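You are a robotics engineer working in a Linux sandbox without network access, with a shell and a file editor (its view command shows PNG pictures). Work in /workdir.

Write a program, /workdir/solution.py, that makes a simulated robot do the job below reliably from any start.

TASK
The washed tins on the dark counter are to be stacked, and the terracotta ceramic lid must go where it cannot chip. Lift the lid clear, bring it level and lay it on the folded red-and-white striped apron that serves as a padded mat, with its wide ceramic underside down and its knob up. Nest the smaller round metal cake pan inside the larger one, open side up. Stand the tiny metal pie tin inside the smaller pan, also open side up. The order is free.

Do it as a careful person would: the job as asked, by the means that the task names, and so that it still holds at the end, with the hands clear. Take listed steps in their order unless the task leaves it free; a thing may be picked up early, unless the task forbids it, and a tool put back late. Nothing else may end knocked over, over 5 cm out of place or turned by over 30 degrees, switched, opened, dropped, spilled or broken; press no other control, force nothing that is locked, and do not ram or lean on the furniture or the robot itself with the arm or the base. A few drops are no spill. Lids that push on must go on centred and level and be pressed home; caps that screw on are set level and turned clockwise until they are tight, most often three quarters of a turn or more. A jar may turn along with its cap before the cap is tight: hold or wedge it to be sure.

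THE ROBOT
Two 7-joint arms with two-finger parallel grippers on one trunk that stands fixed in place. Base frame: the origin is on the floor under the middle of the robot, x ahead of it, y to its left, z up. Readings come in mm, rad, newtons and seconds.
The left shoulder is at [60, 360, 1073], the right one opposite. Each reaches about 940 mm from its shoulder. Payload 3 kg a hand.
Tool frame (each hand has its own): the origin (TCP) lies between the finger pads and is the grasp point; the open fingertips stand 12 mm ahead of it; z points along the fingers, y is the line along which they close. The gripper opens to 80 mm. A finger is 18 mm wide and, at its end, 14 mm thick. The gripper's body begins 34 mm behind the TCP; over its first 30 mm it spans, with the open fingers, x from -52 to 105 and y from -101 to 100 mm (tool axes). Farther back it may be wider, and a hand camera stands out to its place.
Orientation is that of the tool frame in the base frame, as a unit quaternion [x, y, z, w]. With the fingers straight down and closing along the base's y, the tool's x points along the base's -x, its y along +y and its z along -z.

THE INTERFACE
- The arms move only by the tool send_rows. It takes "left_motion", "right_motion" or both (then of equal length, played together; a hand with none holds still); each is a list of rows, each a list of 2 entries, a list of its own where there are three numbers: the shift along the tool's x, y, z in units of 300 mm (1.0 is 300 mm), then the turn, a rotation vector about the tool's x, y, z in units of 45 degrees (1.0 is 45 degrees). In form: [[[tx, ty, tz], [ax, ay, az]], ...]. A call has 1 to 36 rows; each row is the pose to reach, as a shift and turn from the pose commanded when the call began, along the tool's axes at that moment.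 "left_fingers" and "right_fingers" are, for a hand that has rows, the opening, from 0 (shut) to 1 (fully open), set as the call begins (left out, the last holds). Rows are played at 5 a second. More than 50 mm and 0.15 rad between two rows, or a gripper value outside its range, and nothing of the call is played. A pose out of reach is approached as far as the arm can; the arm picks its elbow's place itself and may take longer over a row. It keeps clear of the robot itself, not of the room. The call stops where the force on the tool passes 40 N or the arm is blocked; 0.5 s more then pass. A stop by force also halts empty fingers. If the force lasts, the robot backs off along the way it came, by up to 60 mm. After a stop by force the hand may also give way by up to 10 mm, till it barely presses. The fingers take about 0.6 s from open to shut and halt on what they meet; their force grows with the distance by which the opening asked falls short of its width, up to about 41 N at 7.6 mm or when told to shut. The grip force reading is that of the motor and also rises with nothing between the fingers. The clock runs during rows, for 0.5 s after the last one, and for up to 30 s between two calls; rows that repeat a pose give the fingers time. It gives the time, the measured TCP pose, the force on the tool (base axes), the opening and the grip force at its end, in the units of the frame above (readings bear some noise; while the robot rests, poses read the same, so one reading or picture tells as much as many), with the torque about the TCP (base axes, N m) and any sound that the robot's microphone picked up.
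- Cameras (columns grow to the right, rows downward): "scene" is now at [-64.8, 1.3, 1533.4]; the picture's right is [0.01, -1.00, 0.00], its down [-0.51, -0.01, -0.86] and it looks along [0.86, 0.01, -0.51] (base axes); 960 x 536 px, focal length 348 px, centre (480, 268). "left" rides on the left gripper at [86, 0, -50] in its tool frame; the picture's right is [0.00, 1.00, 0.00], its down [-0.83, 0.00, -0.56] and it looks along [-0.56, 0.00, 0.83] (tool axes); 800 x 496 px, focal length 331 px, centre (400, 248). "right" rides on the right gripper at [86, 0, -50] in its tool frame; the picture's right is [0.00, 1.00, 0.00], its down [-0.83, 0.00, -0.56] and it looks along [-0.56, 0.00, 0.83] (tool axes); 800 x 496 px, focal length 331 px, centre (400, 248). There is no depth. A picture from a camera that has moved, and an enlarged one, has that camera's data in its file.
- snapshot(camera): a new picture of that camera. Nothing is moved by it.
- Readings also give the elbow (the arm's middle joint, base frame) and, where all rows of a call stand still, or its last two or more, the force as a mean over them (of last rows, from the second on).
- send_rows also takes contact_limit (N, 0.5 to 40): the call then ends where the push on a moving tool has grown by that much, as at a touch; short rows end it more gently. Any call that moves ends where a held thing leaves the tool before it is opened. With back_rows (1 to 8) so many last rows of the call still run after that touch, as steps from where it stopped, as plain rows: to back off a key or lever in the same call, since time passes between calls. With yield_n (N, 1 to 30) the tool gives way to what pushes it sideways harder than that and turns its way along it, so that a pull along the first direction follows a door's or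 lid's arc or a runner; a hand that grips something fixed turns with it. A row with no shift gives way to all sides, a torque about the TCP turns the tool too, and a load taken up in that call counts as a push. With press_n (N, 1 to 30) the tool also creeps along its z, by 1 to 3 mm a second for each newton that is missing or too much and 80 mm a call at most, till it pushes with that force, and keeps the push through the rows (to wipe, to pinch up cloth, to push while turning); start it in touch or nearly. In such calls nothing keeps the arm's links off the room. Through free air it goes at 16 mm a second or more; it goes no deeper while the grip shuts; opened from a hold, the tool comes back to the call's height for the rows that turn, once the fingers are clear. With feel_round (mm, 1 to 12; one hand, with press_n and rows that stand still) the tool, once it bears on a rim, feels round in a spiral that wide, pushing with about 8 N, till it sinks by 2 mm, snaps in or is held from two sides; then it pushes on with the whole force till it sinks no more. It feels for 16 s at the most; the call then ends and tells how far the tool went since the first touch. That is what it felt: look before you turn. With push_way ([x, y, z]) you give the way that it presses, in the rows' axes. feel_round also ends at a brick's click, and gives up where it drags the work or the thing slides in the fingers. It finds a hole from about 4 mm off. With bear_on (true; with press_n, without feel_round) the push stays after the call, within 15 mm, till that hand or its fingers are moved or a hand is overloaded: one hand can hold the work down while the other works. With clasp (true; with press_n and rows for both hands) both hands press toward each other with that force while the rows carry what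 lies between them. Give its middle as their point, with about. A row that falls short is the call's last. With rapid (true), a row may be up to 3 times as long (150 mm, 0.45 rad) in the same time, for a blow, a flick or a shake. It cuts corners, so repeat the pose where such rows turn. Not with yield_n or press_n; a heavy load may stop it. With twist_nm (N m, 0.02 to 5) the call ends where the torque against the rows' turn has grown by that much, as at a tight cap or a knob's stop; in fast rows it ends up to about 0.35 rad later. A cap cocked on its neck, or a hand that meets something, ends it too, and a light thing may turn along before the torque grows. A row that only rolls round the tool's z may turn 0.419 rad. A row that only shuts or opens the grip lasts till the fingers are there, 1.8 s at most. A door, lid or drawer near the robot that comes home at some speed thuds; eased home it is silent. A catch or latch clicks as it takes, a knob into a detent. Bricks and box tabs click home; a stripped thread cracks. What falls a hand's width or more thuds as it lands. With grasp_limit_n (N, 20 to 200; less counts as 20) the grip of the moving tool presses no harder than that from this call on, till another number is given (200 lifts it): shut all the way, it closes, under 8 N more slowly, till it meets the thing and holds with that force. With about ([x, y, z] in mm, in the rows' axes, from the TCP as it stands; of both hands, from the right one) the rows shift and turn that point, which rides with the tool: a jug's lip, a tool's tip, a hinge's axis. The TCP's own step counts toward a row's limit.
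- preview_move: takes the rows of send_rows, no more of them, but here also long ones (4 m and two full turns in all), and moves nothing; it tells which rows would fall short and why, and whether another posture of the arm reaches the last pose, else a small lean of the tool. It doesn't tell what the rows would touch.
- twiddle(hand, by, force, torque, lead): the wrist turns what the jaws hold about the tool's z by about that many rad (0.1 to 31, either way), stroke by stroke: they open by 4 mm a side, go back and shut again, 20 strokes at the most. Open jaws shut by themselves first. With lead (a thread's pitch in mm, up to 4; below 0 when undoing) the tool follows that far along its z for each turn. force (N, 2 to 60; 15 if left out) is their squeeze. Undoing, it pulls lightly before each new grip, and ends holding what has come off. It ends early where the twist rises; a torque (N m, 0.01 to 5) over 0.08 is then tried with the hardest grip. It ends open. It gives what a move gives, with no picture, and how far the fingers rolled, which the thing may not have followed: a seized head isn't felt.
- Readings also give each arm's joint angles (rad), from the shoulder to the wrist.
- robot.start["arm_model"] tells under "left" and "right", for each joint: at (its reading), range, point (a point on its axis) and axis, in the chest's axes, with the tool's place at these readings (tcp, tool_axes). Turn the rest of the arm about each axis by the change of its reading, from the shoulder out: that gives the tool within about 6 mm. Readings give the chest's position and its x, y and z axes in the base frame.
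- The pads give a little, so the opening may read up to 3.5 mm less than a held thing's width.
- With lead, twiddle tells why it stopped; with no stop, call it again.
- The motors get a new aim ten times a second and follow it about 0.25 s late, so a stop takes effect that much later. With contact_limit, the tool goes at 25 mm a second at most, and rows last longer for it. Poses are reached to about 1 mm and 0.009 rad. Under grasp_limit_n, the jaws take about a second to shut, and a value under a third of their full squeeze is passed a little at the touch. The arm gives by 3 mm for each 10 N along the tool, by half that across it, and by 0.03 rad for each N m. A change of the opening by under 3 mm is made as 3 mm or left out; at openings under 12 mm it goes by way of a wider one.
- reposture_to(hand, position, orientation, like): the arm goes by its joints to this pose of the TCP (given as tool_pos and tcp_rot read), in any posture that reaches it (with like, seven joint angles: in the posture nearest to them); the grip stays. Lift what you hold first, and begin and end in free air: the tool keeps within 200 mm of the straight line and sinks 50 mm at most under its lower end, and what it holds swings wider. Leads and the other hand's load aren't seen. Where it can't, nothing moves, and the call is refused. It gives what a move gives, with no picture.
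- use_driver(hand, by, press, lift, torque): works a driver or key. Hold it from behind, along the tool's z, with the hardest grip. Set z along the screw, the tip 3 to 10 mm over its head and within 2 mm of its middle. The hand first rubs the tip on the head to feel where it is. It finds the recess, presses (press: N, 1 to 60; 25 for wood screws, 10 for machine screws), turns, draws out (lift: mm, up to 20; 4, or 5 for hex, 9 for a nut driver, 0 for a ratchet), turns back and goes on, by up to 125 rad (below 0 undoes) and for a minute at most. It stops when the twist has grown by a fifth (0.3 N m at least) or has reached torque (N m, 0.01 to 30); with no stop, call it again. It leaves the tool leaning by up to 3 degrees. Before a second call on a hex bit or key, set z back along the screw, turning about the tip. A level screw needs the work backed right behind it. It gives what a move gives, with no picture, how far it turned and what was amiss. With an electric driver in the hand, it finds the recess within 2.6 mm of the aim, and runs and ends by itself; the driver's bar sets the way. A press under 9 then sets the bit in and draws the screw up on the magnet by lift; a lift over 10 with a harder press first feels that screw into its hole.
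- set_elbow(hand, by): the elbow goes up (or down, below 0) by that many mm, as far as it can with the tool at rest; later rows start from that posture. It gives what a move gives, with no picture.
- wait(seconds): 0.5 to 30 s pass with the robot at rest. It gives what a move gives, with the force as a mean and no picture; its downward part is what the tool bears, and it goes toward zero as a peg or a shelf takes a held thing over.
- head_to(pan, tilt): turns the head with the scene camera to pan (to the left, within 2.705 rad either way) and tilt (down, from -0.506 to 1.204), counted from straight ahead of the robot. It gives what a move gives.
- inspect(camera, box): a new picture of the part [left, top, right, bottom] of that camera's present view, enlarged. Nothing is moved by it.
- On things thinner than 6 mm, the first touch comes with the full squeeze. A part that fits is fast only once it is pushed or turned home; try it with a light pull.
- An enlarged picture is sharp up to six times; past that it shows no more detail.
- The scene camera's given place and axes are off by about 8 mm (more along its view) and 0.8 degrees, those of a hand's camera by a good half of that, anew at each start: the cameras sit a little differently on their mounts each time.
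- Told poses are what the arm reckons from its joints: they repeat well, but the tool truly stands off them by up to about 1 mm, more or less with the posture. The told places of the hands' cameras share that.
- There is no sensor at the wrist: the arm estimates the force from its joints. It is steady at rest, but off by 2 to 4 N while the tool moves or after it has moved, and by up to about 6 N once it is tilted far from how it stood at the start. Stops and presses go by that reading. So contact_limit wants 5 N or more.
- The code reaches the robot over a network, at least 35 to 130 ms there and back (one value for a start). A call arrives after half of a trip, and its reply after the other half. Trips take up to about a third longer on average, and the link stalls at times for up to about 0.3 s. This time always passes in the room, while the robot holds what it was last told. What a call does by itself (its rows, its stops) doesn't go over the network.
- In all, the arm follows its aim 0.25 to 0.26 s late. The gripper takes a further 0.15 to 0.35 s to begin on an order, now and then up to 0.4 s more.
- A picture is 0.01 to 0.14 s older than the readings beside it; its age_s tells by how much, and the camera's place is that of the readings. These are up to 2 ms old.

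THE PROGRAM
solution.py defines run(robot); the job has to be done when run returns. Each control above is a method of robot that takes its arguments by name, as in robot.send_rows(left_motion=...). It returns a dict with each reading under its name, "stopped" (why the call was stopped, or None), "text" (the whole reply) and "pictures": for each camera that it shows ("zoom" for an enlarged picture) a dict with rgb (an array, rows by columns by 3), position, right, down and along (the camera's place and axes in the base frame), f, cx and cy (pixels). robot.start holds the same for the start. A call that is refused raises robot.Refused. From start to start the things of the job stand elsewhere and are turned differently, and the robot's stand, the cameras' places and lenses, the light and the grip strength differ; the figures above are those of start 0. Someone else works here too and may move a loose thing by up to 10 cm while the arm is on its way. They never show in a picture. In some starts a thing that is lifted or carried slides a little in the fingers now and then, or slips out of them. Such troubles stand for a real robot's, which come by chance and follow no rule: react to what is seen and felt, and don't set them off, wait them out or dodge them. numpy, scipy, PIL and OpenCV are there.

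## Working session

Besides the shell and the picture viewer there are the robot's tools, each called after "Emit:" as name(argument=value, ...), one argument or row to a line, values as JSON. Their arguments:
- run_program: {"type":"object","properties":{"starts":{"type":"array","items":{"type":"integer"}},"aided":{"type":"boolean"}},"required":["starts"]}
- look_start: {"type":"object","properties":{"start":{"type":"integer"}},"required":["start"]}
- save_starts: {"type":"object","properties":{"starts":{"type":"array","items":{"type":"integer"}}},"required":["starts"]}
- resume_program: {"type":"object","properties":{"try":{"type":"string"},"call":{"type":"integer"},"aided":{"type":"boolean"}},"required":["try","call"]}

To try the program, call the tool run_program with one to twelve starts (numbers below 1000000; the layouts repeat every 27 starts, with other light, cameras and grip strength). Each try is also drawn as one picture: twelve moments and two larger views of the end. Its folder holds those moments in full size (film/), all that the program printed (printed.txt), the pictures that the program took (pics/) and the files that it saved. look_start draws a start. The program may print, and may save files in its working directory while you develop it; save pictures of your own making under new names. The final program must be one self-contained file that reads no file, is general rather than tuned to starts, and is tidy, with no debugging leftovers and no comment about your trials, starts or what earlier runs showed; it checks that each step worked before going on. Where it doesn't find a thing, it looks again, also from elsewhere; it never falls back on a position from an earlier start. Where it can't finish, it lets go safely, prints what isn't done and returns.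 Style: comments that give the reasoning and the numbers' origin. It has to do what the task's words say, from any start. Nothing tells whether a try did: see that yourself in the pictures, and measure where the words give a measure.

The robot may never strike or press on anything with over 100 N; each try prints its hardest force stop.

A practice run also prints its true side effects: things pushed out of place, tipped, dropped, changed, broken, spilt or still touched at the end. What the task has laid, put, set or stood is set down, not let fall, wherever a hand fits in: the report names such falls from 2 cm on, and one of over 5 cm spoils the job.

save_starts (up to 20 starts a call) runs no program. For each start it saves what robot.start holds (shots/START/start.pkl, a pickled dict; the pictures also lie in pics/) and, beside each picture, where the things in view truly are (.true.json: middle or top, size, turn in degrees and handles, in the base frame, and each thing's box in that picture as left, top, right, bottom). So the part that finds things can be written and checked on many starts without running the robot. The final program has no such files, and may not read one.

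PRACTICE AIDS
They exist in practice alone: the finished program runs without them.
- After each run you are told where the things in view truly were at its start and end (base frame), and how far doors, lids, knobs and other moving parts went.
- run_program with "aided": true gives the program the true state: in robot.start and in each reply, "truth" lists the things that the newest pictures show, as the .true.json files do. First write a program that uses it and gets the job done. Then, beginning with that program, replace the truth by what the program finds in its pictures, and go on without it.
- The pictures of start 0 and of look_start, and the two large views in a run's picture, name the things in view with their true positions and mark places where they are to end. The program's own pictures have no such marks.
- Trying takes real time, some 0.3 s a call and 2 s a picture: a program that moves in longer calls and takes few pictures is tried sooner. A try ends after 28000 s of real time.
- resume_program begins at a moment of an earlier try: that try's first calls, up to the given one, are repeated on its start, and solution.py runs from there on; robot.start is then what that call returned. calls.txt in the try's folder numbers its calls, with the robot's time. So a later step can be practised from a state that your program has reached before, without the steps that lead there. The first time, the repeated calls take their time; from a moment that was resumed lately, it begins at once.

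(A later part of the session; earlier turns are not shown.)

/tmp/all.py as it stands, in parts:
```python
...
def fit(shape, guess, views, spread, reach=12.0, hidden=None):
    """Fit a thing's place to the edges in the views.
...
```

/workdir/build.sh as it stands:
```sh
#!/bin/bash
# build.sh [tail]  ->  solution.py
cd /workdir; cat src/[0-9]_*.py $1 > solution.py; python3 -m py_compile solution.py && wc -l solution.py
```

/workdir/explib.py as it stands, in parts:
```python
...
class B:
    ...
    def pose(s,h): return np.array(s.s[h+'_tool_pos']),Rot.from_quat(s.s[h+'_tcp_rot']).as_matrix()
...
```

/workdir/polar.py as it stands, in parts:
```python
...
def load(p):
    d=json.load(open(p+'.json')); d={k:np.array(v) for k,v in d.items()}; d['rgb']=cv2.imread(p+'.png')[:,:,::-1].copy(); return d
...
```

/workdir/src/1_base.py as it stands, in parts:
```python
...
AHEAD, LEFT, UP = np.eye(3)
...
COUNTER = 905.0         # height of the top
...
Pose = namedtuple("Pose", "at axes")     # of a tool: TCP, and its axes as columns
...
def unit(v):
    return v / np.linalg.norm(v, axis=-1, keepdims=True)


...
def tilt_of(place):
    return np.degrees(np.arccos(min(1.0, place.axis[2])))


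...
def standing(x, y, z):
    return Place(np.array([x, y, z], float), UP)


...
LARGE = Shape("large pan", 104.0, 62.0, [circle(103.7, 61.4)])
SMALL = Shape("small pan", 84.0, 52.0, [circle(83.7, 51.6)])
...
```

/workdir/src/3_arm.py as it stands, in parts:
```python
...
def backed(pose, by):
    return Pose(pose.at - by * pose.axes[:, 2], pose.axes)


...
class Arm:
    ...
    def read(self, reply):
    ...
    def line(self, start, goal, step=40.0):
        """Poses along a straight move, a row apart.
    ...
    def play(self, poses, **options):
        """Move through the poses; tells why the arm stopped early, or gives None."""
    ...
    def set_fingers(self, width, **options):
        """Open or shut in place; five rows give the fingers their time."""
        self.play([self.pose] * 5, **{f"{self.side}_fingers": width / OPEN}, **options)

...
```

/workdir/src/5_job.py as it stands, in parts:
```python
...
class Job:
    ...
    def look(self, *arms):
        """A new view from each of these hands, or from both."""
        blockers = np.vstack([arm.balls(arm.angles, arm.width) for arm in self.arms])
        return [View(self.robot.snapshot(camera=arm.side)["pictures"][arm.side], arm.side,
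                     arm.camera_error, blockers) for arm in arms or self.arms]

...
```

View /workdir/m100.png

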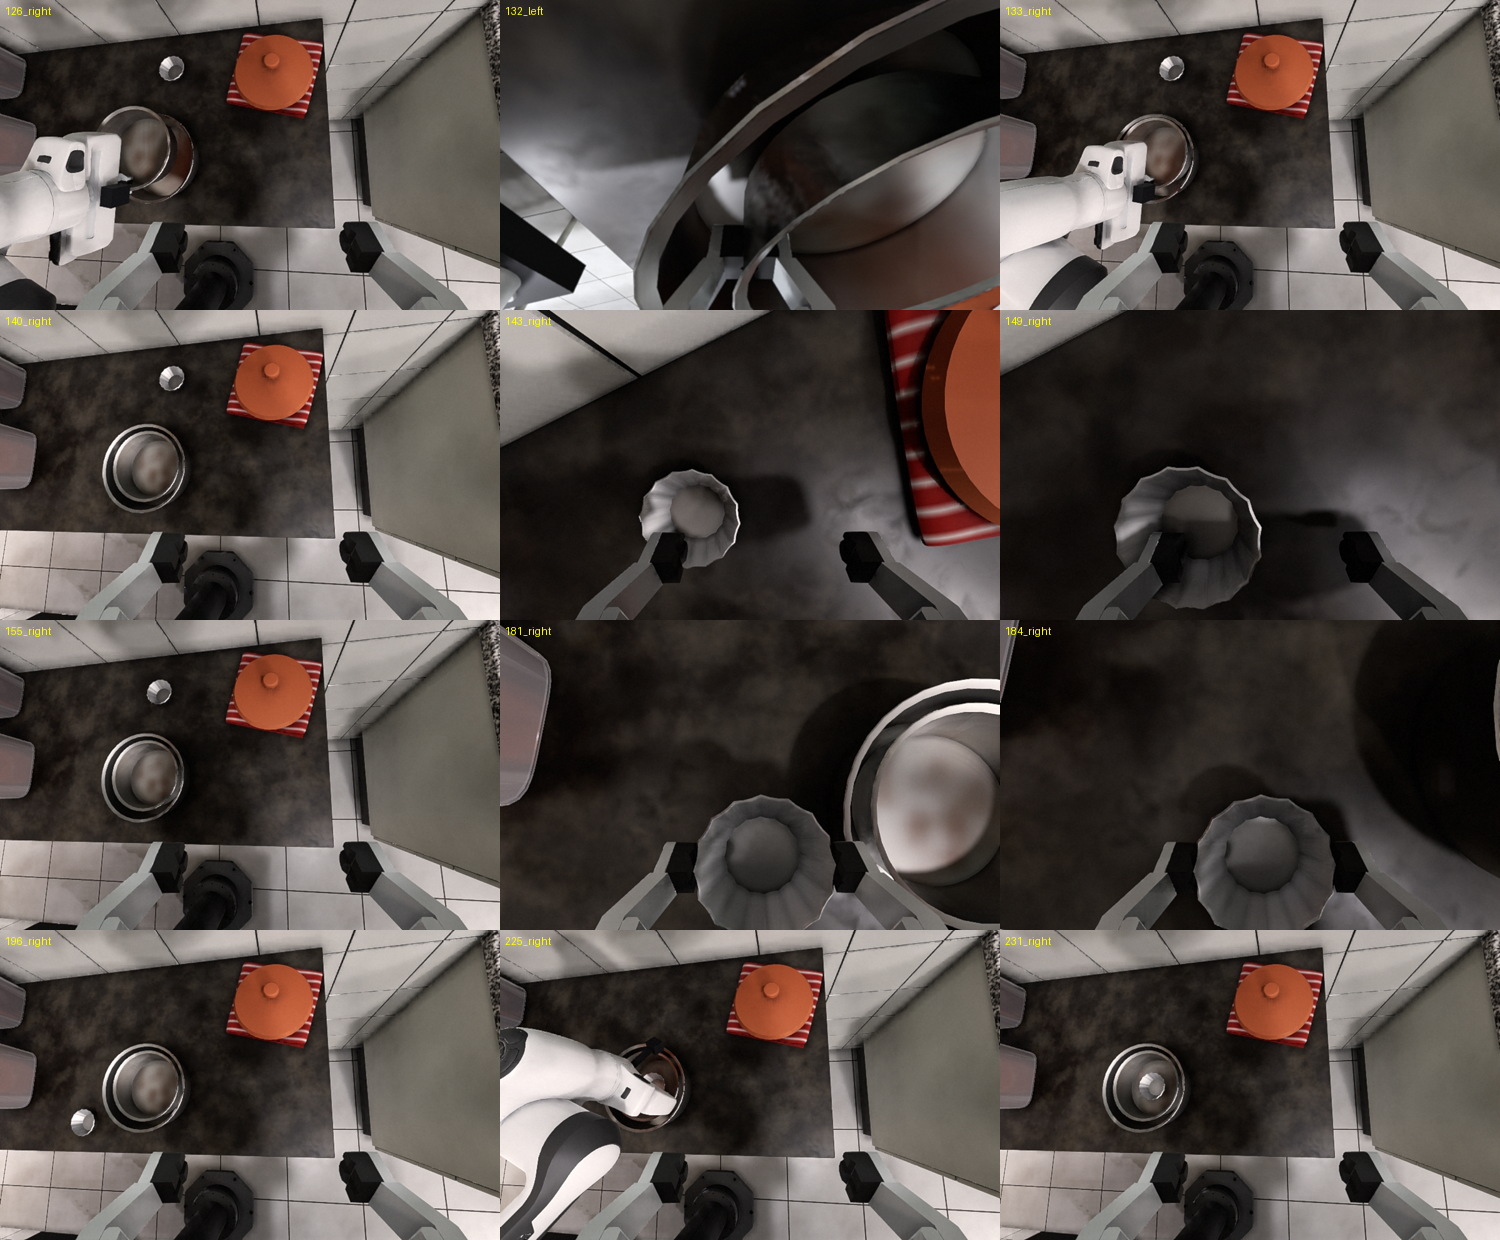

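```bash
cd /workdir && cat tail_dev.py; cat src/[0-9]_*.py > base_only.py; cat > tail_probe.py <<'E'


def run(robot):
    job = Job(robot)
    arm = job.arms[0]
    def tell(tag):
        views = job.look()
        out = []
        for shape, z in ((LARGE, COUNTER), (SMALL, COUNTER + 4)):
            s = fit(shape, standing(662, -115, z), views[1:], (12, 5, 0.1), 20, coloured)
            out.append((shape.name, np.round(s.place.foot, 1), round(tilt_of(s.place), 1), round(s.share, 2)))
        r = robot.wait(seconds=0.5)
        print(tag, np.round(arm.pose.at, 1), round(arm.width, 1), r["left_contact_force"], out)
    print(np.round(arm.pose.axes, 3), arm.angles, arm.ranges)
    tell("start")
    arm.set_fingers(12.5, grasp_limit_n=200)
    tell("open")
    for k in range(5):
        arm.play(arm.line(arm.pose, backed(arm.pose, 15), 6))
        tell("back")
E
./build.sh tail_probe.py
```

```text
import pickle, time, traceback
_run = run
_NAMES = {LID: 'filter lid', LARGE: 'round cake pan', SMALL: 'small cake pan', TIN: 'empty pie tin'}
class _Spy:
    def __init__(s, r): s.r = r; s.start = r.start; s.Refused = r.Refused; s.T = {}; s.log = []; s.n = 0; s.out = open('dev.txt', 'w')
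    def say(s, *a): print(f'[{s.n}]', *a, file=s.out, flush=True)
    def __getattr__(s, name):
        def call(**k):
            o = getattr(s.r, name)(**k); s.n += 1
            for t in o.get('truth', []): s.T[t['name']] = t
            s.log.append((name, k, {a: b for a, b in o.items() if a != 'pictures'}))
            if name == 'send_rows':
                h = 'left' if 'left_motion' in k else 'right'
                s.say('  rows', h[0], len(k[h + '_motion']), {a: b for a, b in k.items() if 'motion' not in a}, o[h + '_tool_pos'], 'F', o[h + '_contact_force'], 'w', o[h + '_grip_width'], (o['stopped'] or '')[:110], [f'{a}: {b}' for a, b in o.items() if 'sound' in a or 'reach' in a or 'hear' in a])
            return o
        return call
def run(robot):
    spy = _Spy(robot); np.set_printoptions(suppress=True, precision=1)
    def told(job, shape):
        p = job.kitchen.places.get(shape); t = spy.T.get(_NAMES[shape])
        if p is None: return 'none'
        c = p.foot + p.axis * shape.height / 2
        return f'{shape.name} {p.foot} tilt {tilt_of(p):.1f}' + (f' err {c - t["centre"]} true tilt {t["tilt"]}' if t else '')
    def wrap(name, after):
        f = getattr(Job, name)
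        def g(job, *a, **k):
            t = time.time()
            try: r = f(job, *a, **k)
            except Exception as e: spy.say(name, 'RAISED', repr(e)); raise
            spy.say(name, f'{time.time() - t:.0f}s', after(job, r, *a))
            return r
        setattr(Job, name, g)
    wrap('calibrate', lambda j, r: [a.camera_error * [1, 1, 1, 1e3, 1e3, 1e3] for a in j.arms])
    wrap('survey', lambda j, r: '\n     '.join([f'wall {j.kitchen.wall} end {j.kitchen.right_end} tub {j.kitchen.tub.foot} apron {j.kitchen.apron}'] + [told(j, s) for s in _NAMES]))
    wrap('reach_for', lambda j, r, s, g: told(j, s))
    wrap('see_held', lambda j, r, s, v: told(j, s))
    wrap('see_goal', lambda j, r, *a: r)
    wrap('drag', lambda j, r, *a: told(j, TIN))
    wrap('lower', lambda j, r, *a: r)
    wrap('move', lambda j, r, s: s.name)
    g = globals(); pm = g['choose_plan']; ft = g['fit']; depth = []
    def plan(k, arms, shape, *a):
        p = pm(k, arms, shape, *a)
        spy.say('plan', shape.name, p and (p.grip.manner, p.grip.arm.side, p.grip.axes[:, 2].round(2).tolist(), p.goal, round(p.swing), round(p.gap)))
        return p
    g['choose_plan'] = plan
    fits = []
    def fit_(shape, guess, views, spread, *a, **k):
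        s = ft(shape, guess, views, spread, *a, **k)
        if spread[0] in (4, 8) or spread[2] > 0.2: spy.say('   fit', shape.name, spread, s.place.foot, f'{tilt_of(s.place):.1f} share {s.share:.2f} extent {s.extent:.2f}')
        return s
    g['fit'] = fit_
    import json, os
    sab = json.load(open('/workdir/sabotage.json')) if os.path.exists('/workdir/sabotage.json') else {}
    wo = Job.pose_over
    def pose_over(job, shape, plan, goal, height, rise, swing):
        todo = sab.get(shape.name); held = job.kitchen.places[shape]
        if todo and (plan.holders or shape is LID):
            off = np.r_[todo.pop(0), 0]; arm = plan.grip.arm
            job.lift(arm, shape, height)
            job.carry(shape, job.leg_to(arm, shape, wo(job, shape, plan, goal + off, height, 0, swing), 0))
            arm.play([arm.pose], **{arm.side + '_fingers': 1.0 if shape is not SMALL else 0.3})
            arm.play(arm.line(arm.pose, raised(arm.pose, 50))); arm.set_fingers(0); spy.say('SABOTAGE', off, arm.width)
            job.ride(arm, shape, arm.pose)
        return wo(job, shape, plan, goal, height, rise, swing)
    Job.pose_over = pose_over
    only = sab.get('until')
    if only:
        for k_ in list(STEPS):
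            if k_.name not in only: del STEPS[k_]
    if 'arm_model' not in robot.start or robot.start['time'] > 0:
        import glob, re
        f = open('/workdir/resume_from.txt').read().strip()
        f = f'/workdir/runs/{f}/log.pkl'
        text = open(f.replace('log.pkl', 'dev.txt')).read(); st, log = pickle.load(open(f, 'rb'))
        spy.say('resumed from', f)
        spy.start = {**st, **robot.start}
        errs = [np.array(x.replace(',', ' ').split(), float) / [1, 1, 1, 1e3, 1e3, 1e3] for x in re.findall(r'array\(\[([^\]]*)\]', [l for l in text.split('\n') if 'calibrate' in l][0])]
        init = Job.__init__
        def init2(job, r):
            init(job, r); job.calibrated = True
            for a, e in zip(job.arms, errs): a.camera_error = e
            job.kitchen.places = {s: standing(0, 0, 0) for s in (LARGE, SMALL, TIN)}
        Job.__init__ = init2
    try: _run(spy)
    finally: pickle.dump((robot.start, spy.log), open('log.pkl', 'wb'))
1394 solution.py
```

Emit:
resume_program(
  try="runs/027_start100",
  call=107,
)

```text
start 100: the program ran to its end; ended at 183 s after 27 calls; force stops 0; side effects: none; picture: runs/028_start100/film.png
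truly, at the start (base frame, mm): filter lid middle [665.0, -120.0, 993.0], turned 0.0 degrees; folded apron middle [871.0, -403.0, 915.0], turned -15.0 degrees; small cake pan middle [671.0, 133.0, 931.0], turned -7.0 degrees; empty pie tin middle [902.0, -138.0, 917.0], turned -75.0 degrees; dirty pan top [671.0, 133.0, 909.0], turned -7.0 degrees; cocoa tub lid middle [702.0, 365.0, 1086.0], turned 0.0 degrees; pink macaron drawer middle [899.0, -38.0, 1273.0], slid to 0.0 (shut 0.0, open 115.0); green leaf drawer middle [899.0, -38.0, 1358.0], slid to 0.0 (shut 0.0, open 115.0); round cake pan middle [662.0, -120.0, 936.0], turned 0.0 degrees; cocoa tub middle [702.0, 365.0, 996.0], turned 0.0 degrees; gold star drawer middle [899.0, -38.0, 1443.0], slid to 0.0 (shut 0.0, open 115.0); green macaron drawer middle [899.0, -166.0, 1273.0], slid to 0.0 (shut 0.0, open 115.0); brown leaf drawer middle [899.0, -166.0, 1358.0], slid to 0.0 (shut 0.0, open 115.0)
truly, at the end (base frame, mm): filter lid middle [869.0, -401.0, 952.0], turned -26.0 degrees; folded apron middle [871.0, -403.0, 915.0], turned -15.0 degrees; small cake pan middle [670.0, -102.0, 935.0], turned -1.0 degrees; round pan top [662.0, -103.0, 909.0], turned 9.0 degrees; empty pie tin middle [902.0, -138.0, 917.0], turned -75.0 degrees; dirty pan top [670.0, -102.0, 913.0], turned -1.0 degrees; round cake pan middle [662.0, -103.0, 936.0], turned 9.0 degrees; brown macaron drawer middle [899.0, -422.0, 1273.0], slid to 0.0 (shut 0.0, open 115.0); orange butterfly drawer middle [899.0, -422.0, 1358.0], slid to 0.0 (shut 0.0, open 115.0); yellow macaron drawer middle [899.0, -294.0, 1273.0], slid to 0.0 (shut 0.0, open 115.0); purple butterfly drawer middle [899.0, -294.0, 1358.0], slid to 0.0 (shut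 0.0, open 115.0); white heart drawer middle [899.0, -422.0, 1443.0], slid to 0.0 (shut 0.0, open 115.0); red heart drawer middle [899.0, -294.0, 1443.0], slid to 0.0 (shut 0.0, open 115.0); counter middle drawer middle [676.0, 100.0, 691.0], slid to 0.0 (shut 0.0, open 330.0); counter right drawer middle [676.0, -300.0, 691.0], slid to 0.0 (shut 0.0, open 330.0); yellow rose drawer middle [899.0, -422.0, 1528.0], slid to 0.0 (shut 0.0, open 115.0)
truly, parts that move: pink macaron drawer slides from 0 (shut) to 115 (open) mm: 0 at the start, 0 to 0 on the way, 0 at the end; green leaf drawer slides from 0 (shut) to 115 (open) mm: 0 at the start, 0 to 0 on the way, 0 at the end; gold star drawer slides from 0 (shut) to 115 (open) mm: 0 at the start, 0 to 0 on the way, 0 at the end; green macaron drawer slides from 0 (shut) to 115 (open) mm: 0 at the start, 0 to 0 on the way, 0 at the end; brown leaf drawer slides from 0 (shut) to 115 (open) mm: 0 at the start, 0 to 0 on the way, 0 at the end; brown macaron drawer slides from 0 (shut) to 115 (open) mm: 0 at the start, 0 to 0 on the way, 0 at the end; yellow macaron drawer slides from 0 (shut) to 115 (open) mm: 0 at the start, 0 to 0 on the way, 0 at the end; orange butterfly drawer slides from 0 (shut) to 115 (open) mm: 0 at the start, 0 to 0 on the way, 0 at the end
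[[ 0.154  0.976  0.152]
 [ 0.987 -0.147 -0.061]
 [-0.037  0.16  -0.986]] [ 1.138  0.607 -0.494  1.646  0.3    0.812 -1.173] [[-2.86234  2.86234]
 [-1.72788  1.72788]
 [-2.86234  2.86234]
 [ 0.10472  3.03687]
 [-2.86234  2.86234]
 [-0.57596  3.12414]
 [-3.64774  2.07694]]
start [ 599.7 -105.6  949.7] 4.9 [1.5, 2.6, 3.4] [('large pan', array([ 657.8, -129.4,  894.6]), np.float64(0.5), np.float64(0.98)), ('small pan', array([ 670.5, -129.9,  900.2]), np.float64(1.8), np.float64(0.91))]
open [ 599.4 -105.   950.7] 12.0 [1.1, 1.6, 4.4] [('large pan', array([ 656.8, -126.3,  890.9]), np.float64(0.5), np.float64(0.99)), ('small pan', array([ 666.9, -129.4,  901.6]), np.float64(1.2), np.float64(0.89))]
back [ 597.1 -104.   964.5] 12.2 [2.1, -0.8, 0.7] [('large pan', array([ 652.4, -115.3,  902.9]), np.float64(4.0), np.float64(0.92)), ('small pan', array([ 665.3, -111.5,  908.2]), np.float64(4.8), np.float64(0.93))]
back [ 594.8 -102.5  978.9] 12.2 [1.6, 0.5, 1.1] [('large pan', array([ 656.5, -113.2,  895.8]), np.float64(0.8), np.float64(0.89)), ('small pan', array([ 676.5, -110.1,  907.9]), np.float64(13.3), np.float64(0.86))]
back [ 593.1 -102.3  994.4] 12.0 [0.1, 0.6, 1.2] [('large pan', array([ 659. , -112.5,  893.8]), np.float64(0.3), np.float64(0.96)), ('small pan', array([ 665.6, -110.9,  898.4]), np.float64(2.1), np.float64(0.97))]
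back [ 590.3 -101.  1008.4] 12.0 [0.8, 0.6, 1.7] [('large pan', array([ 660.1, -111.6,  891.5]), np.float64(0.5), np.float64(0.94)), ('small pan', array([ 672. , -108.3,  903. ]), np.float64(5.9), np.float64(0.79))]
back [ 587.8  -99.7 1023.5] 12.0 [1.6, 2.5, -0.4] [('large pan', array([ 659.6, -111.7,  892.1]), np.float64(0.2), np.float64(0.95)), ('small pan', array([ 672.2, -108.7,  903.1]), np.float64(5.9), np.float64(0.68))]
```

```bash
cd /workdir/runs/028_start100 && ls pics | grep png | tail -16 | tr '\n' ' '; python3 - <<'E'
from PIL import Image, ImageDraw
import glob,os
names=sorted(glob.glob('pics/*_left.png'))[-7:-1]
W,H=800,496
im=Image.new('RGB',(W*2,H*3))
for i,n in enumerate(names):
    p=Image.open(n).convert('RGB').point(lambda v:int(255*(v/255)**0.6))
    ImageDraw.Draw(p).text((5,5),n,fill=(255,255,0))
    im.paste(p,((i%2)*W,(i//2)*H))
im.save('/workdir/m100.png')
E
```

```text
133_left.png 134_right.png 137_left.png 138_right.png 141_left.png 142_right.png 145_left.png 146_right.png 150_left.png 151_right.png 154_left.png 155_right.png 158_left.png 159_right.png 
```

View /workdir/m100.png

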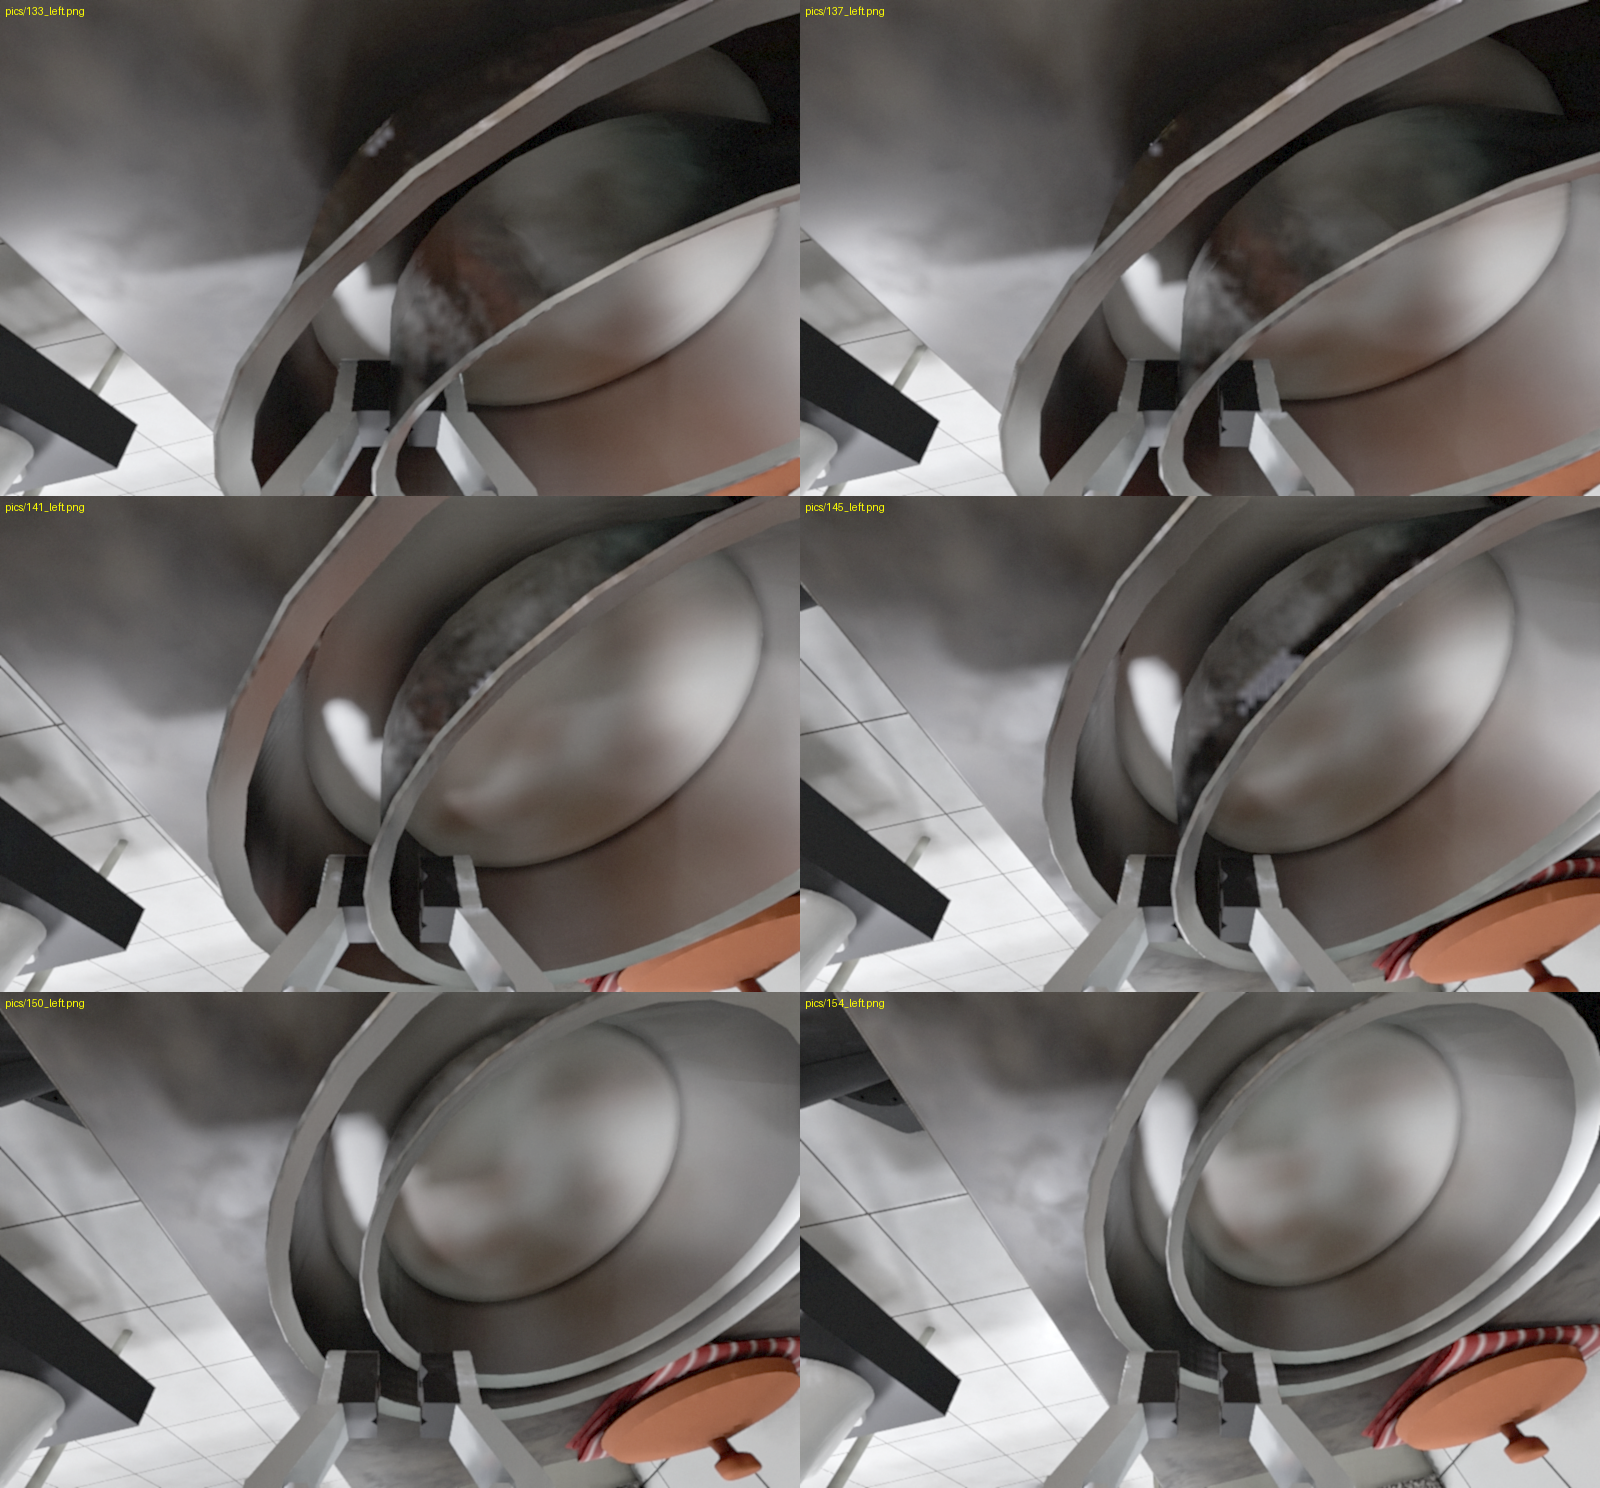

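```bash
cd /workdir && cat > tail_probe.py <<'E'


def run(robot):
    np.set_printoptions(suppress=True, precision=1)
    job = Job(robot)
    arm = job.arms[0]
    T = {}
    def tell(tag):
        for cam in ("right",):
            for t in robot.snapshot(camera=cam)["truth"]:
                T[t["name"]] = t
        L, S = (np.array(T[n]["centre"]) for n in ("round cake pan", "small cake pan"))
        print(tag, "tcp", round((arm.pose.at - at0) @ inward, 1), round(arm.pose.at[2], 1), "w", arm.width,
              "L", round((L - at0) @ inward, 1), L[2], T["round cake pan"]["tilt"], "S", round((S - at0) @ inward, 1), S[2], T["small cake pan"]["tilt"], "off", round((S - L) @ inward, 1))
    at0 = arm.pose.at
    inward = unit(arm.pose.axes[:, 2] * [1, 1, 0])
    inward = unit(arm.pose.axes[:, 1] * [1, 1, 0]) * np.sign(arm.pose.axes[:, 1] @ inward)
    def step(d, z=0):
        arm.play([Pose(arm.pose.at + d * inward + z * UP, arm.pose.axes)])
    tell("start")
    step(0, 2.5); tell("up")
    for k in range(5):
        step(2); tell("in")
    for k in range(8):
        step(-2); tell("out")
E
./build.sh tail_probe.py
```

```text
1399 solution.py
```

Emit:
resume_program(
  try="runs/027_start100",
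  call=107,
  aided=true,
)

```text
start 100: the program ran to its end; ended at 180 s after 29 calls; force stops 0; side effects: dirty pan is still touched; round pan is still touched; picture: runs/029_start100/film.png
truly, at the start (base frame, mm): filter lid middle [665.0, -120.0, 993.0], turned 0.0 degrees; folded apron middle [871.0, -403.0, 915.0], turned -15.0 degrees; small cake pan middle [671.0, 133.0, 931.0], turned -7.0 degrees; empty pie tin middle [902.0, -138.0, 917.0], turned -75.0 degrees; dirty pan top [671.0, 133.0, 909.0], turned -7.0 degrees; cocoa tub lid middle [702.0, 365.0, 1086.0], turned 0.0 degrees; pink macaron drawer middle [899.0, -38.0, 1273.0], slid to 0.0 (shut 0.0, open 115.0); green leaf drawer middle [899.0, -38.0, 1358.0], slid to 0.0 (shut 0.0, open 115.0); round cake pan middle [662.0, -120.0, 936.0], turned 0.0 degrees; cocoa tub middle [702.0, 365.0, 996.0], turned 0.0 degrees; gold star drawer middle [899.0, -38.0, 1443.0], slid to 0.0 (shut 0.0, open 115.0); green macaron drawer middle [899.0, -166.0, 1273.0], slid to 0.0 (shut 0.0, open 115.0); brown leaf drawer middle [899.0, -166.0, 1358.0], slid to 0.0 (shut 0.0, open 115.0)
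truly, at the end (base frame, mm): filter lid middle [869.0, -401.0, 952.0], turned -26.0 degrees; folded apron middle [871.0, -403.0, 915.0], turned -15.0 degrees; small cake pan middle [666.0, -122.0, 945.0], turned -16.0 degrees; round pan top [658.0, -117.0, 909.0], turned 1.0 degrees; empty pie tin middle [902.0, -138.0, 917.0], turned -75.0 degrees; dirty pan top [667.0, -121.0, 923.0], turned -16.0 degrees; round cake pan middle [658.0, -117.0, 936.0], turned 1.0 degrees; brown macaron drawer middle [899.0, -422.0, 1273.0], slid to 0.0 (shut 0.0, open 115.0); orange butterfly drawer middle [899.0, -422.0, 1358.0], slid to 0.0 (shut 0.0, open 115.0); counter right drawer middle [676.0, -300.0, 691.0], slid to 0.0 (shut 0.0, open 330.0); counter middle drawer middle [676.0, 100.0, 691.0], slid to 0.0 (shut 0.0, open 330.0); yellow macaron drawer middle [899.0, -294.0, 1273.0], slid to 0.0 (shut 0.0, open 115.0); purple butterfly drawer middle [899.0, -294.0, 1358.0], slid to 0.0 (shut 0.0, open 115.0); white heart drawer middle [899.0, -422.0, 1443.0], slid to 0.0 (shut 0.0, open 115.0); red heart drawer middle [899.0, -294.0, 1443.0], slid to 0.0 (shut 0.0, open 115.0); yellow rose drawer middle [899.0, -422.0, 1528.0], slid to 0.0 (shut 0.0, open 115.0)
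truly, parts that move: pink macaron drawer slides from 0 (shut) to 115 (open) mm: 0 at the start, 0 to 0 on the way, 0 at the end; green leaf drawer slides from 0 (shut) to 115 (open) mm: 0 at the start, 0 to 0 on the way, 0 at the end; gold star drawer slides from 0 (shut) to 115 (open) mm: 0 at the start, 0 to 0 on the way, 0 at the end; green macaron drawer slides from 0 (shut) to 115 (open) mm: 0 at the start, 0 to 0 on the way, 0 at the end; brown leaf drawer slides from 0 (shut) to 115 (open) mm: 0 at the start, 0 to 0 on the way, 0 at the end; brown macaron drawer slides from 0 (shut) to 115 (open) mm: 0 at the start, 0 to 0 on the way, 0 at the end; counter right drawer slides from 0 (shut) to 330 (open) mm: 0 at the start, 0 to 0 on the way, 0 at the end; orange butterfly drawer slides from 0 (shut) to 115 (open) mm: 0 at the start, 0 to 0 on the way, 0 at the end
start tcp 0.0 949.7 w 4.9 L 62.6 936.0 0 S 75.1 941.0 1 off 12.5
up tcp 0.1 952.2 w 4.9 L 62.6 936.0 0 S 75.1 944.0 1 off 12.5
in tcp 1.1 951.7 w 4.9 L 63.7 936.0 0 S 76.1 944.0 1 off 12.3
in tcp 4.0 952.4 w 4.9 L 65.7 936.0 0 S 79.0 944.0 1 off 13.3
in tcp 5.7 951.8 w 4.9 L 67.9 936.0 0 S 81.0 944.0 1 off 13.2
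in tcp 7.7 952.1 w 4.9 L 69.8 936.0 0 S 83.1 944.0 1 off 13.3
in tcp 9.7 951.8 w 4.9 L 72.0 936.0 0 S 85.1 944.0 1 off 13.2
out tcp 7.8 952.4 w 4.9 L 72.0 936.0 0 S 83.1 944.0 1 off 11.2
out tcp 5.6 952.4 w 4.9 L 70.8 936.0 0 S 80.0 944.0 1 off 9.2
out tcp 3.7 952.5 w 4.9 L 68.8 936.0 0 S 78.0 945.0 1 off 9.2
out tcp 1.5 952.8 w 4.9 L 66.7 936.0 0 S 76.1 945.0 1 off 9.3
out tcp -0.6 952.9 w 4.9 L 64.6 936.0 0 S 73.9 945.0 1 off 9.3
out tcp -2.6 952.9 w 4.9 L 63.6 936.0 0 S 72.0 945.0 1 off 8.4
out tcp -4.5 953.1 w 4.9 L 61.5 936.0 0 S 70.0 945.0 1 off 8.5
out tcp -6.9 952.9 w 4.9 L 59.3 936.0 0 S 68.0 945.0 1 off 8.7
```

```bash
cd /workdir && python3 - <<'E'
s=open('tail_probe.py').read()
head=s[:s.index('    tell("start")')]
open('probe_head.py','w').write(head)
open('tail_probe.py','w').write(head+'''    tell("start")
    arm.set_fingers(12.5, grasp_limit_n=200); tell("open")
    p0 = arm.pose
    for k in range(1, 14):
        arm.play([backed(p0, 2.5 * k)]); tell("back")
''')
E
./build.sh tail_probe.py
```

```text
1398 solution.py
```

Emit:
resume_program(
  try="runs/027_start100",
  call=107,
  aided=true,
)

```text
start 100: the program ran to its end; ended at 181 s after 29 calls; force stops 0; side effects: none; picture: runs/030_start100/film.png
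truly, at the start (base frame, mm): filter lid middle [665.0, -120.0, 993.0], turned 0.0 degrees; folded apron middle [871.0, -403.0, 915.0], turned -15.0 degrees; small cake pan middle [671.0, 133.0, 931.0], turned -7.0 degrees; empty pie tin middle [902.0, -138.0, 917.0], turned -75.0 degrees; dirty pan top [671.0, 133.0, 909.0], turned -7.0 degrees; cocoa tub lid middle [702.0, 365.0, 1086.0], turned 0.0 degrees; pink macaron drawer middle [899.0, -38.0, 1273.0], slid to 0.0 (shut 0.0, open 115.0); green leaf drawer middle [899.0, -38.0, 1358.0], slid to 0.0 (shut 0.0, open 115.0); round cake pan middle [662.0, -120.0, 936.0], turned 0.0 degrees; cocoa tub middle [702.0, 365.0, 996.0], turned 0.0 degrees; gold star drawer middle [899.0, -38.0, 1443.0], slid to 0.0 (shut 0.0, open 115.0); green macaron drawer middle [899.0, -166.0, 1273.0], slid to 0.0 (shut 0.0, open 115.0); brown leaf drawer middle [899.0, -166.0, 1358.0], slid to 0.0 (shut 0.0, open 115.0)
truly, at the end (base frame, mm): filter lid middle [869.0, -401.0, 952.0], turned -26.0 degrees; folded apron middle [871.0, -403.0, 915.0], turned -15.0 degrees; small cake pan middle [673.0, -105.0, 935.0], turned -4.0 degrees; round pan top [666.0, -103.0, 909.0], turned 8.0 degrees; empty pie tin middle [902.0, -138.0, 917.0], turned -75.0 degrees; dirty pan top [673.0, -105.0, 913.0], turned -4.0 degrees; round cake pan middle [666.0, -103.0, 936.0], turned 8.0 degrees; brown macaron drawer middle [899.0, -422.0, 1273.0], slid to 0.0 (shut 0.0, open 115.0); orange butterfly drawer middle [899.0, -422.0, 1358.0], slid to 0.0 (shut 0.0, open 115.0); yellow macaron drawer middle [899.0, -294.0, 1273.0], slid to 0.0 (shut 0.0, open 115.0); purple butterfly drawer middle [899.0, -294.0, 1358.0], slid to 0.0 (shut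 0.0, open 115.0); white heart drawer middle [899.0, -422.0, 1443.0], slid to 0.0 (shut 0.0, open 115.0); counter right drawer middle [676.0, -300.0, 691.0], slid to 0.0 (shut 0.0, open 330.0); counter middle drawer middle [676.0, 100.0, 691.0], slid to 0.0 (shut 0.0, open 330.0); red heart drawer middle [899.0, -294.0, 1443.0], slid to 0.0 (shut 0.0, open 115.0); yellow rose drawer middle [899.0, -422.0, 1528.0], slid to 0.0 (shut 0.0, open 115.0)
truly, parts that move: pink macaron drawer slides from 0 (shut) to 115 (open) mm: 0 at the start, 0 to 0 on the way, 0 at the end; green leaf drawer slides from 0 (shut) to 115 (open) mm: 0 at the start, 0 to 0 on the way, 0 at the end; gold star drawer slides from 0 (shut) to 115 (open) mm: 0 at the start, 0 to 0 on the way, 0 at the end; green macaron drawer slides from 0 (shut) to 115 (open) mm: 0 at the start, 0 to 0 on the way, 0 at the end; brown leaf drawer slides from 0 (shut) to 115 (open) mm: 0 at the start, 0 to 0 on the way, 0 at the end; brown macaron drawer slides from 0 (shut) to 115 (open) mm: 0 at the start, 0 to 0 on the way, 0 at the end; counter right drawer slides from 0 (shut) to 330 (open) mm: 0 at the start, 0 to 0 on the way, 0 at the end; orange butterfly drawer slides from 0 (shut) to 115 (open) mm: 0 at the start, 0 to 0 on the way, 0 at the end
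start tcp 0.0 949.7 w 4.9 L 62.6 936.0 0 S 75.1 941.0 1 off 12.5
open tcp 0.3 950.7 w 12.0 L 60.6 936.0 0 S 72.0 940.0 1 off 11.3
back tcp -1.0 951.5 w 12.2 L 59.5 936.0 0 S 71.0 940.0 2 off 11.5
back tcp 0.0 955.3 w 12.2 L 61.2 938.0 1 S 72.5 941.0 2 off 11.3
back tcp -1.2 958.4 w 12.2 L 59.6 940.0 3 S 71.1 944.0 3 off 11.5
back tcp -1.2 960.7 w 12.2 L 59.1 942.0 4 S 71.6 945.0 4 off 12.5
back tcp -1.4 963.7 w 12.2 L 61.2 936.0 0 S 72.4 944.0 2 off 11.2
back tcp -2.7 965.2 w 12.2 L 61.2 936.0 0 S 71.4 944.0 2 off 10.2
back tcp -2.4 968.1 w 12.2 L 61.2 936.0 0 S 71.6 946.0 3 off 10.3
back tcp -2.9 970.2 w 12.2 L 61.2 936.0 0 S 70.4 947.0 4 off 9.2
back tcp -3.0 972.8 w 12.2 L 61.2 936.0 0 S 70.4 948.0 5 off 9.2
back tcp -3.8 975.8 w 12.0 L 62.2 936.0 0 S 69.4 948.0 6 off 7.2
back tcp -4.2 977.6 w 12.2 L 62.2 936.0 0 S 69.4 949.0 6 off 7.2
back tcp -4.5 979.9 w 12.2 L 64.2 936.0 0 S 73.4 944.0 3 off 9.2
back tcp -4.2 983.3 w 12.0 L 65.2 936.0 0 S 72.4 935.0 0 off 7.2
```

```bash
cd /workdir && cat > t20.py <<'E'
import pickle,glob,numpy as np
from scipy.spatial.transform import Rotation as R
np.set_printoptions(suppress=True,precision=1)
for f in sorted(glob.glob('runs/0*/log.pkl')):
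    try: st,log=pickle.load(open(f,'rb'))
    except Exception as e: continue
    T={}
    pend=None
    for i,(n,k,o) in enumerate(log):
        for t in o.get('truth',[]) or []: T[t['name']]=t
        if pend and n=='snapshot' and i>pend[0]+3 and 'small cake pan' in [t['name'] for t in o.get('truth',[])] and 'round cake pan' in [t['name'] for t in o.get('truth',[])]:
            L,S=(np.array(T[x]['centre']) for x in('round cake pan','small cake pan'))
            print(pend[1],'| after: L moved',round((L-pend[2])@pend[3],1),round(np.linalg.norm(L-pend[2]),1),'off',round((S-L)@pend[3],1)); pend=None
        if n=='send_rows':
            h='left' if 'left_motion' in k else 'right'
            fg=k.get(h+'_fingers')
            if fg and 11<fg*80<18 and 'small cake pan' in T and 'round cake pan' in T:
                p=log[i-1][2]; at=np.array(p[h+'_tool_pos']); ax=R.from_quat(p[h+'_tcp_rot']).as_matrix()
                L,S=(np.array(T[x]['centre']) for x in('round cake pan','small cake pan'))
                inw=(S-at)*[1,1,0]; inw/=np.linalg.norm(inw)
                if np.linalg.norm((S-L)[:2])<25:
                    pend=(i,f"{f[5:17]:13s} w {p[h+'_grip_width']} tcp {at[2]:.1f} S z {S[2]:.0f} tilt {T['small cake pan']['tilt']} grip h {at[2]-S[2]+26:.1f} r {(S-at)@inw:.1f} lean {np.degrees(np.arcsin(ax[:,2]@inw)):.1f} off {(S-L)@inw:.1f} F {p[h+'_contact_force']}",L,inw)
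E
python3 t20.py
```

```text
Traceback (most recent call last):
  File "/workdir/t20.py", line 18, in <module>
    p=log[i-1][2]; at=np.array(p[h+'_tool_pos']); ax=R.from_quat(p[h+'_tcp_rot']).as_matrix()
                               ~^^^^^^^^^^^^^^^
KeyError: 'left_tool_pos'
```

```bash
cd /workdir && sed -i "s/p=log\[i-1\]\[2\];/p=[x[2] for x in log[:i] if x[0]=='send_rows'][-1];/" t20.py && python3 t20.py
```

```text
005_start0/l  w 5.5 tcp 966.2 S z 935 tilt 0 grip h 57.2 r 77.1 lean 1.5 off 7.9 F [0.2, -1.0, 0.6] | after: L moved 0.0 0.0 off 7.9
007_start0/l  w 2.9 tcp 950.5 S z 935 tilt 0 grip h 41.5 r 70.0 lean 7.2 off 7.8 F [-0.8, -1.3, -1.7] | after: L moved 0.7 1.0 off 8.5
007_start29/  w 2.9 tcp 950.3 S z 935 tilt 0 grip h 41.3 r 70.9 lean 7.5 off 7.8 F [0.6, 0.4, 1.0] | after: L moved 1.4 1.4 off 8.6
008_start12/  w 2.7 tcp 951.0 S z 935 tilt 0 grip h 42.0 r 71.6 lean 9.0 off 7.2 F [0.0, -1.3, 0.8] | after: L moved 0.0 0.0 off 8.6
008_start13/  w 2.7 tcp 950.8 S z 935 tilt 0 grip h 41.8 r 72.4 lean 7.7 off 8.6 F [-1.8, -0.3, 0.3] | after: L moved 0.0 0.0 off 8.6
008_start19/  w 2.5 tcp 950.7 S z 935 tilt 0 grip h 41.7 r 70.9 lean 9.1 off 8.5 F [-0.3, -1.7, 3.6] | after: L moved 1.8 2.0 off 8.0
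008_start20/  w 3.5 tcp 953.2 S z 937 tilt 1 grip h 42.2 r 71.4 lean 8.2 off 7.6 F [-0.6, 0.4, 0.3] | after: L moved 0.4 1.0 off 6.6
008_start24/  w 5.7 tcp 953.4 S z 939 tilt 1 grip h 40.4 r 74.2 lean 10.0 off 11.1 F [0.9, 0.1, 0.4] | after: L moved 3.2 3.2 off 6.1
018_start1/l  w 2.7 tcp 948.5 S z 937 tilt 1 grip h 37.5 r 70.0 lean 8.7 off 10.4 F [1.1, -0.4, -1.9] | after: L moved 2.8 3.0 off 8.0
018_start10/  w 2.9 tcp 950.6 S z 935 tilt 0 grip h 41.6 r 69.5 lean 9.5 off 8.1 F [0.7, -0.5, -0.1] | after: L moved 1.7 2.0 off 7.7
018_start11/  w 4.4 tcp 951.6 S z 935 tilt 0 grip h 42.6 r 72.7 lean 9.4 off 9.7 F [-1.0, -1.7, 1.0] | after: L moved 2.2 2.2 off 10.2
018_start14/  w 2.9 tcp 946.8 S z 935 tilt 0 grip h 37.8 r 69.0 lean 6.7 off 8.0 F [-0.2, 0.6, 0.4] | after: L moved 2.2 2.2 off 7.8
018_start24/  w 4.2 tcp 950.1 S z 938 tilt 2 grip h 38.1 r 73.3 lean 9.7 off 11.5 F [0.2, 0.6, 0.8] | after: L moved 1.3 1.4 off 6.4
018_start25/  w 2.9 tcp 947.7 S z 937 tilt 2 grip h 36.7 r 70.6 lean 7.4 off 9.8 F [-1.0, 0.0, 1.1] | after: L moved 2.2 2.2 off 7.7
022_start1/l  w 0.0 tcp 1071.8 S z 935 tilt 0 grip h 162.8 r 68.1 lean 9.2 off -6.2 F [-1.2, -0.4, -2.1] | after: L moved 0.0 0.0 off -6.2
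023_start10/  w 2.9 tcp 945.6 S z 938 tilt 2 grip h 33.6 r 69.2 lean 9.2 off 10.3 F [0.7, 0.8, -0.5] | after: L moved 0.9 1.0 off 4.9
023_start12/  w 2.7 tcp 947.3 S z 938 tilt 2 grip h 35.3 r 70.8 lean 8.8 off 11.6 F [-0.2, 0.1, -1.1] | after: L moved 2.2 2.2 off 6.2
023_start16/  w 2.8 tcp 947.3 S z 937 tilt 2 grip h 36.3 r 70.4 lean 8.8 off 10.3 F [0.5, -0.6, 0.5] | after: L moved 2.7 3.0 off 8.0
023_start23/  w 2.9 tcp 946.0 S z 937 tilt 2 grip h 35.0 r 69.7 lean 9.3 off 10.8 F [1.0, 0.5, -1.8] | after: L moved 4.4 4.5 off 7.2
```

```bash
cd /workdir && for d in $(ls -d runs/0*/ | awk -F_ '!s[$1]++'); do echo "== $d $(grep -h -o '\[-7[0-9.]*, 0, [0-9.]*\]' $d/solution.py | head -1) $(grep -h -o 'goal + [0-9]* \* unit' $d/solution.py | head -1) $(grep -h -o 'SMALL: Fingers([^)]*)' $d/solution.py)"; done; grep -h -B4 -A3 '\[-7[0-9.]*, 0, [0-9.]*\]' runs/008_start12/solution.py runs/018_start1/solution.py
```

```text
== runs/003_start0/   
== runs/004_start0/   
== runs/005_start0/   
== runs/006_start0/ [-76, 0, 43]  SMALL: Fingers(36, 15, 2.5, 12)
== runs/007_start0/ [-76, 0, 43] goal + 6 * unit SMALL: Fingers(36, 15, 2.5, 12, 200)
== runs/008_start12/ [-76, 0, 43] goal + 8 * unit SMALL: Fingers(36, 13, SHUT, 12, 200)
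== runs/009_start12/ [-76, 0, 43] goal + 8 * unit SMALL: Fingers(36, 13, SHUT, 12, 200)
== runs/010_start13/ [-76, 0, 43] goal + 8 * unit SMALL: Fingers(36, 13, SHUT, 12, 200)
== runs/011_start4/ [-75, 0, 37] goal + 9 * unit SMALL: Fingers(36, 12.5, SHUT, 12, 200)
== runs/012_start19/ [-75, 0, 37] goal + 9 * unit SMALL: Fingers(36, 12.5, SHUT, 12, 200)
== runs/013_start4/ [-75, 0, 37] goal + 9 * unit SMALL: Fingers(36, 12.5, SHUT, 12, 200)
== runs/014_start4/ [-75, 0, 37] goal + 9 * unit SMALL: Fingers(36, 12.5, SHUT, 12, 200)
== runs/015_start19/ [-75, 0, 37] goal + 9 * unit SMALL: Fingers(36, 12.5, SHUT, 12, 200)
== runs/016_start19/ [-75, 0, 37] goal + 9 * unit SMALL: Fingers(36, 12.5, SHUT, 12, 200)
== runs/017_start19/ [-75, 0, 37] goal + 9 * unit SMALL: Fingers(36, 12.5, SHUT, 12, 200)
== runs/018_start1/ [-75, 0, 37] goal + 9 * unit SMALL: Fingers(36, 12.5, SHUT, 12, 200)
== runs/019_start10/ [-75, 0, 37] goal + 9 * unit SMALL: Fingers(36, 12.5, SHUT, 12, 200)
== runs/020_start1/ [-75, 0, 37] goal + 9 * unit SMALL: Fingers(36, 12.5, SHUT, 12, 200)
== runs/021_start1/ [-75, 0, 37] goal + 9 * unit SMALL: Fingers(36, 12.5, SHUT, 12, 200)
== runs/022_start1/ [-75, 0, 37] goal + 9 * unit SMALL: Fingers(36, 12.5, SHUT, 12, 200)
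== runs/023_start10/ [-75, 0, 37] goal + 9 * unit SMALL: Fingers(36, 12.5, SHUT, 12, 200)
== runs/024_start12/ [-75, 0, 37] goal + 11 * unit SMALL: Fingers(36, 12.5, SHUT, 12, 200)
== runs/025_start10/ [-75, 0, 37] goal + 11 * unit SMALL: Fingers(36, 12.5, SHUT, 12, 200)
== runs/026_start24/ [-75, 0, 37] goal + 11 * unit SMALL: Fingers(36, 12.5, SHUT, 12, 200)
== runs/027_start100/ [-75, 0, 37] goal + 11 * unit SMALL: Fingers(36, 12.5, SHUT, 12, 200)
== runs/028_start100/ [-75, 0, 37] goal + 11 * unit SMALL: Fingers(36, 12.5, SHUT, 12, 200)
== runs/029_start100/ [-75, 0, 37] goal + 11 * unit SMALL: Fingers(36, 12.5, SHUT, 12, 200)
== runs/030_start100/ [-75, 0, 37] goal + 11 * unit SMALL: Fingers(36, 12.5, SHUT, 12, 200)
        # The wall is pinched 9 below the rim. It flares by 9 degrees, and the fingers do the
        # same, so that the pan hangs level.
        for veer, spin in itertools.product(range(-180, 180, 20), (90, -90)):
            yield Grip(abs(veer) / 4 + 5 * (spin * arm.sign < 0), arm,
                       yawed(heading + veer) @ [-76, 0, 43], tool_axes(heading + veer, 9, spin))
    else:
        # Across the rim. Upright, the TCP is 3 above it, which keeps the gripper's body over
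        # the pans' rims when the tin stands in them.
--
        # The wall is pinched 15 below the rim; any deeper, and the outer finger would not fit
        # between the two pans. It flares by 9 degrees, and so do the fingers: the pan hangs level.
        for veer, spin in itertools.product(range(-180, 180, 20), (90, -90)):
            yield Grip(abs(veer) / 4 + 5 * (spin * arm.sign < 0), arm,
                       yawed(heading + veer) @ [-75, 0, 37], tool_axes(heading + veer, 9, spin))
    else:
        # Across the rim. Upright, the TCP is 3 above it, which keeps the gripper's body over
        # the pans' rims when the tin stands in them.
```

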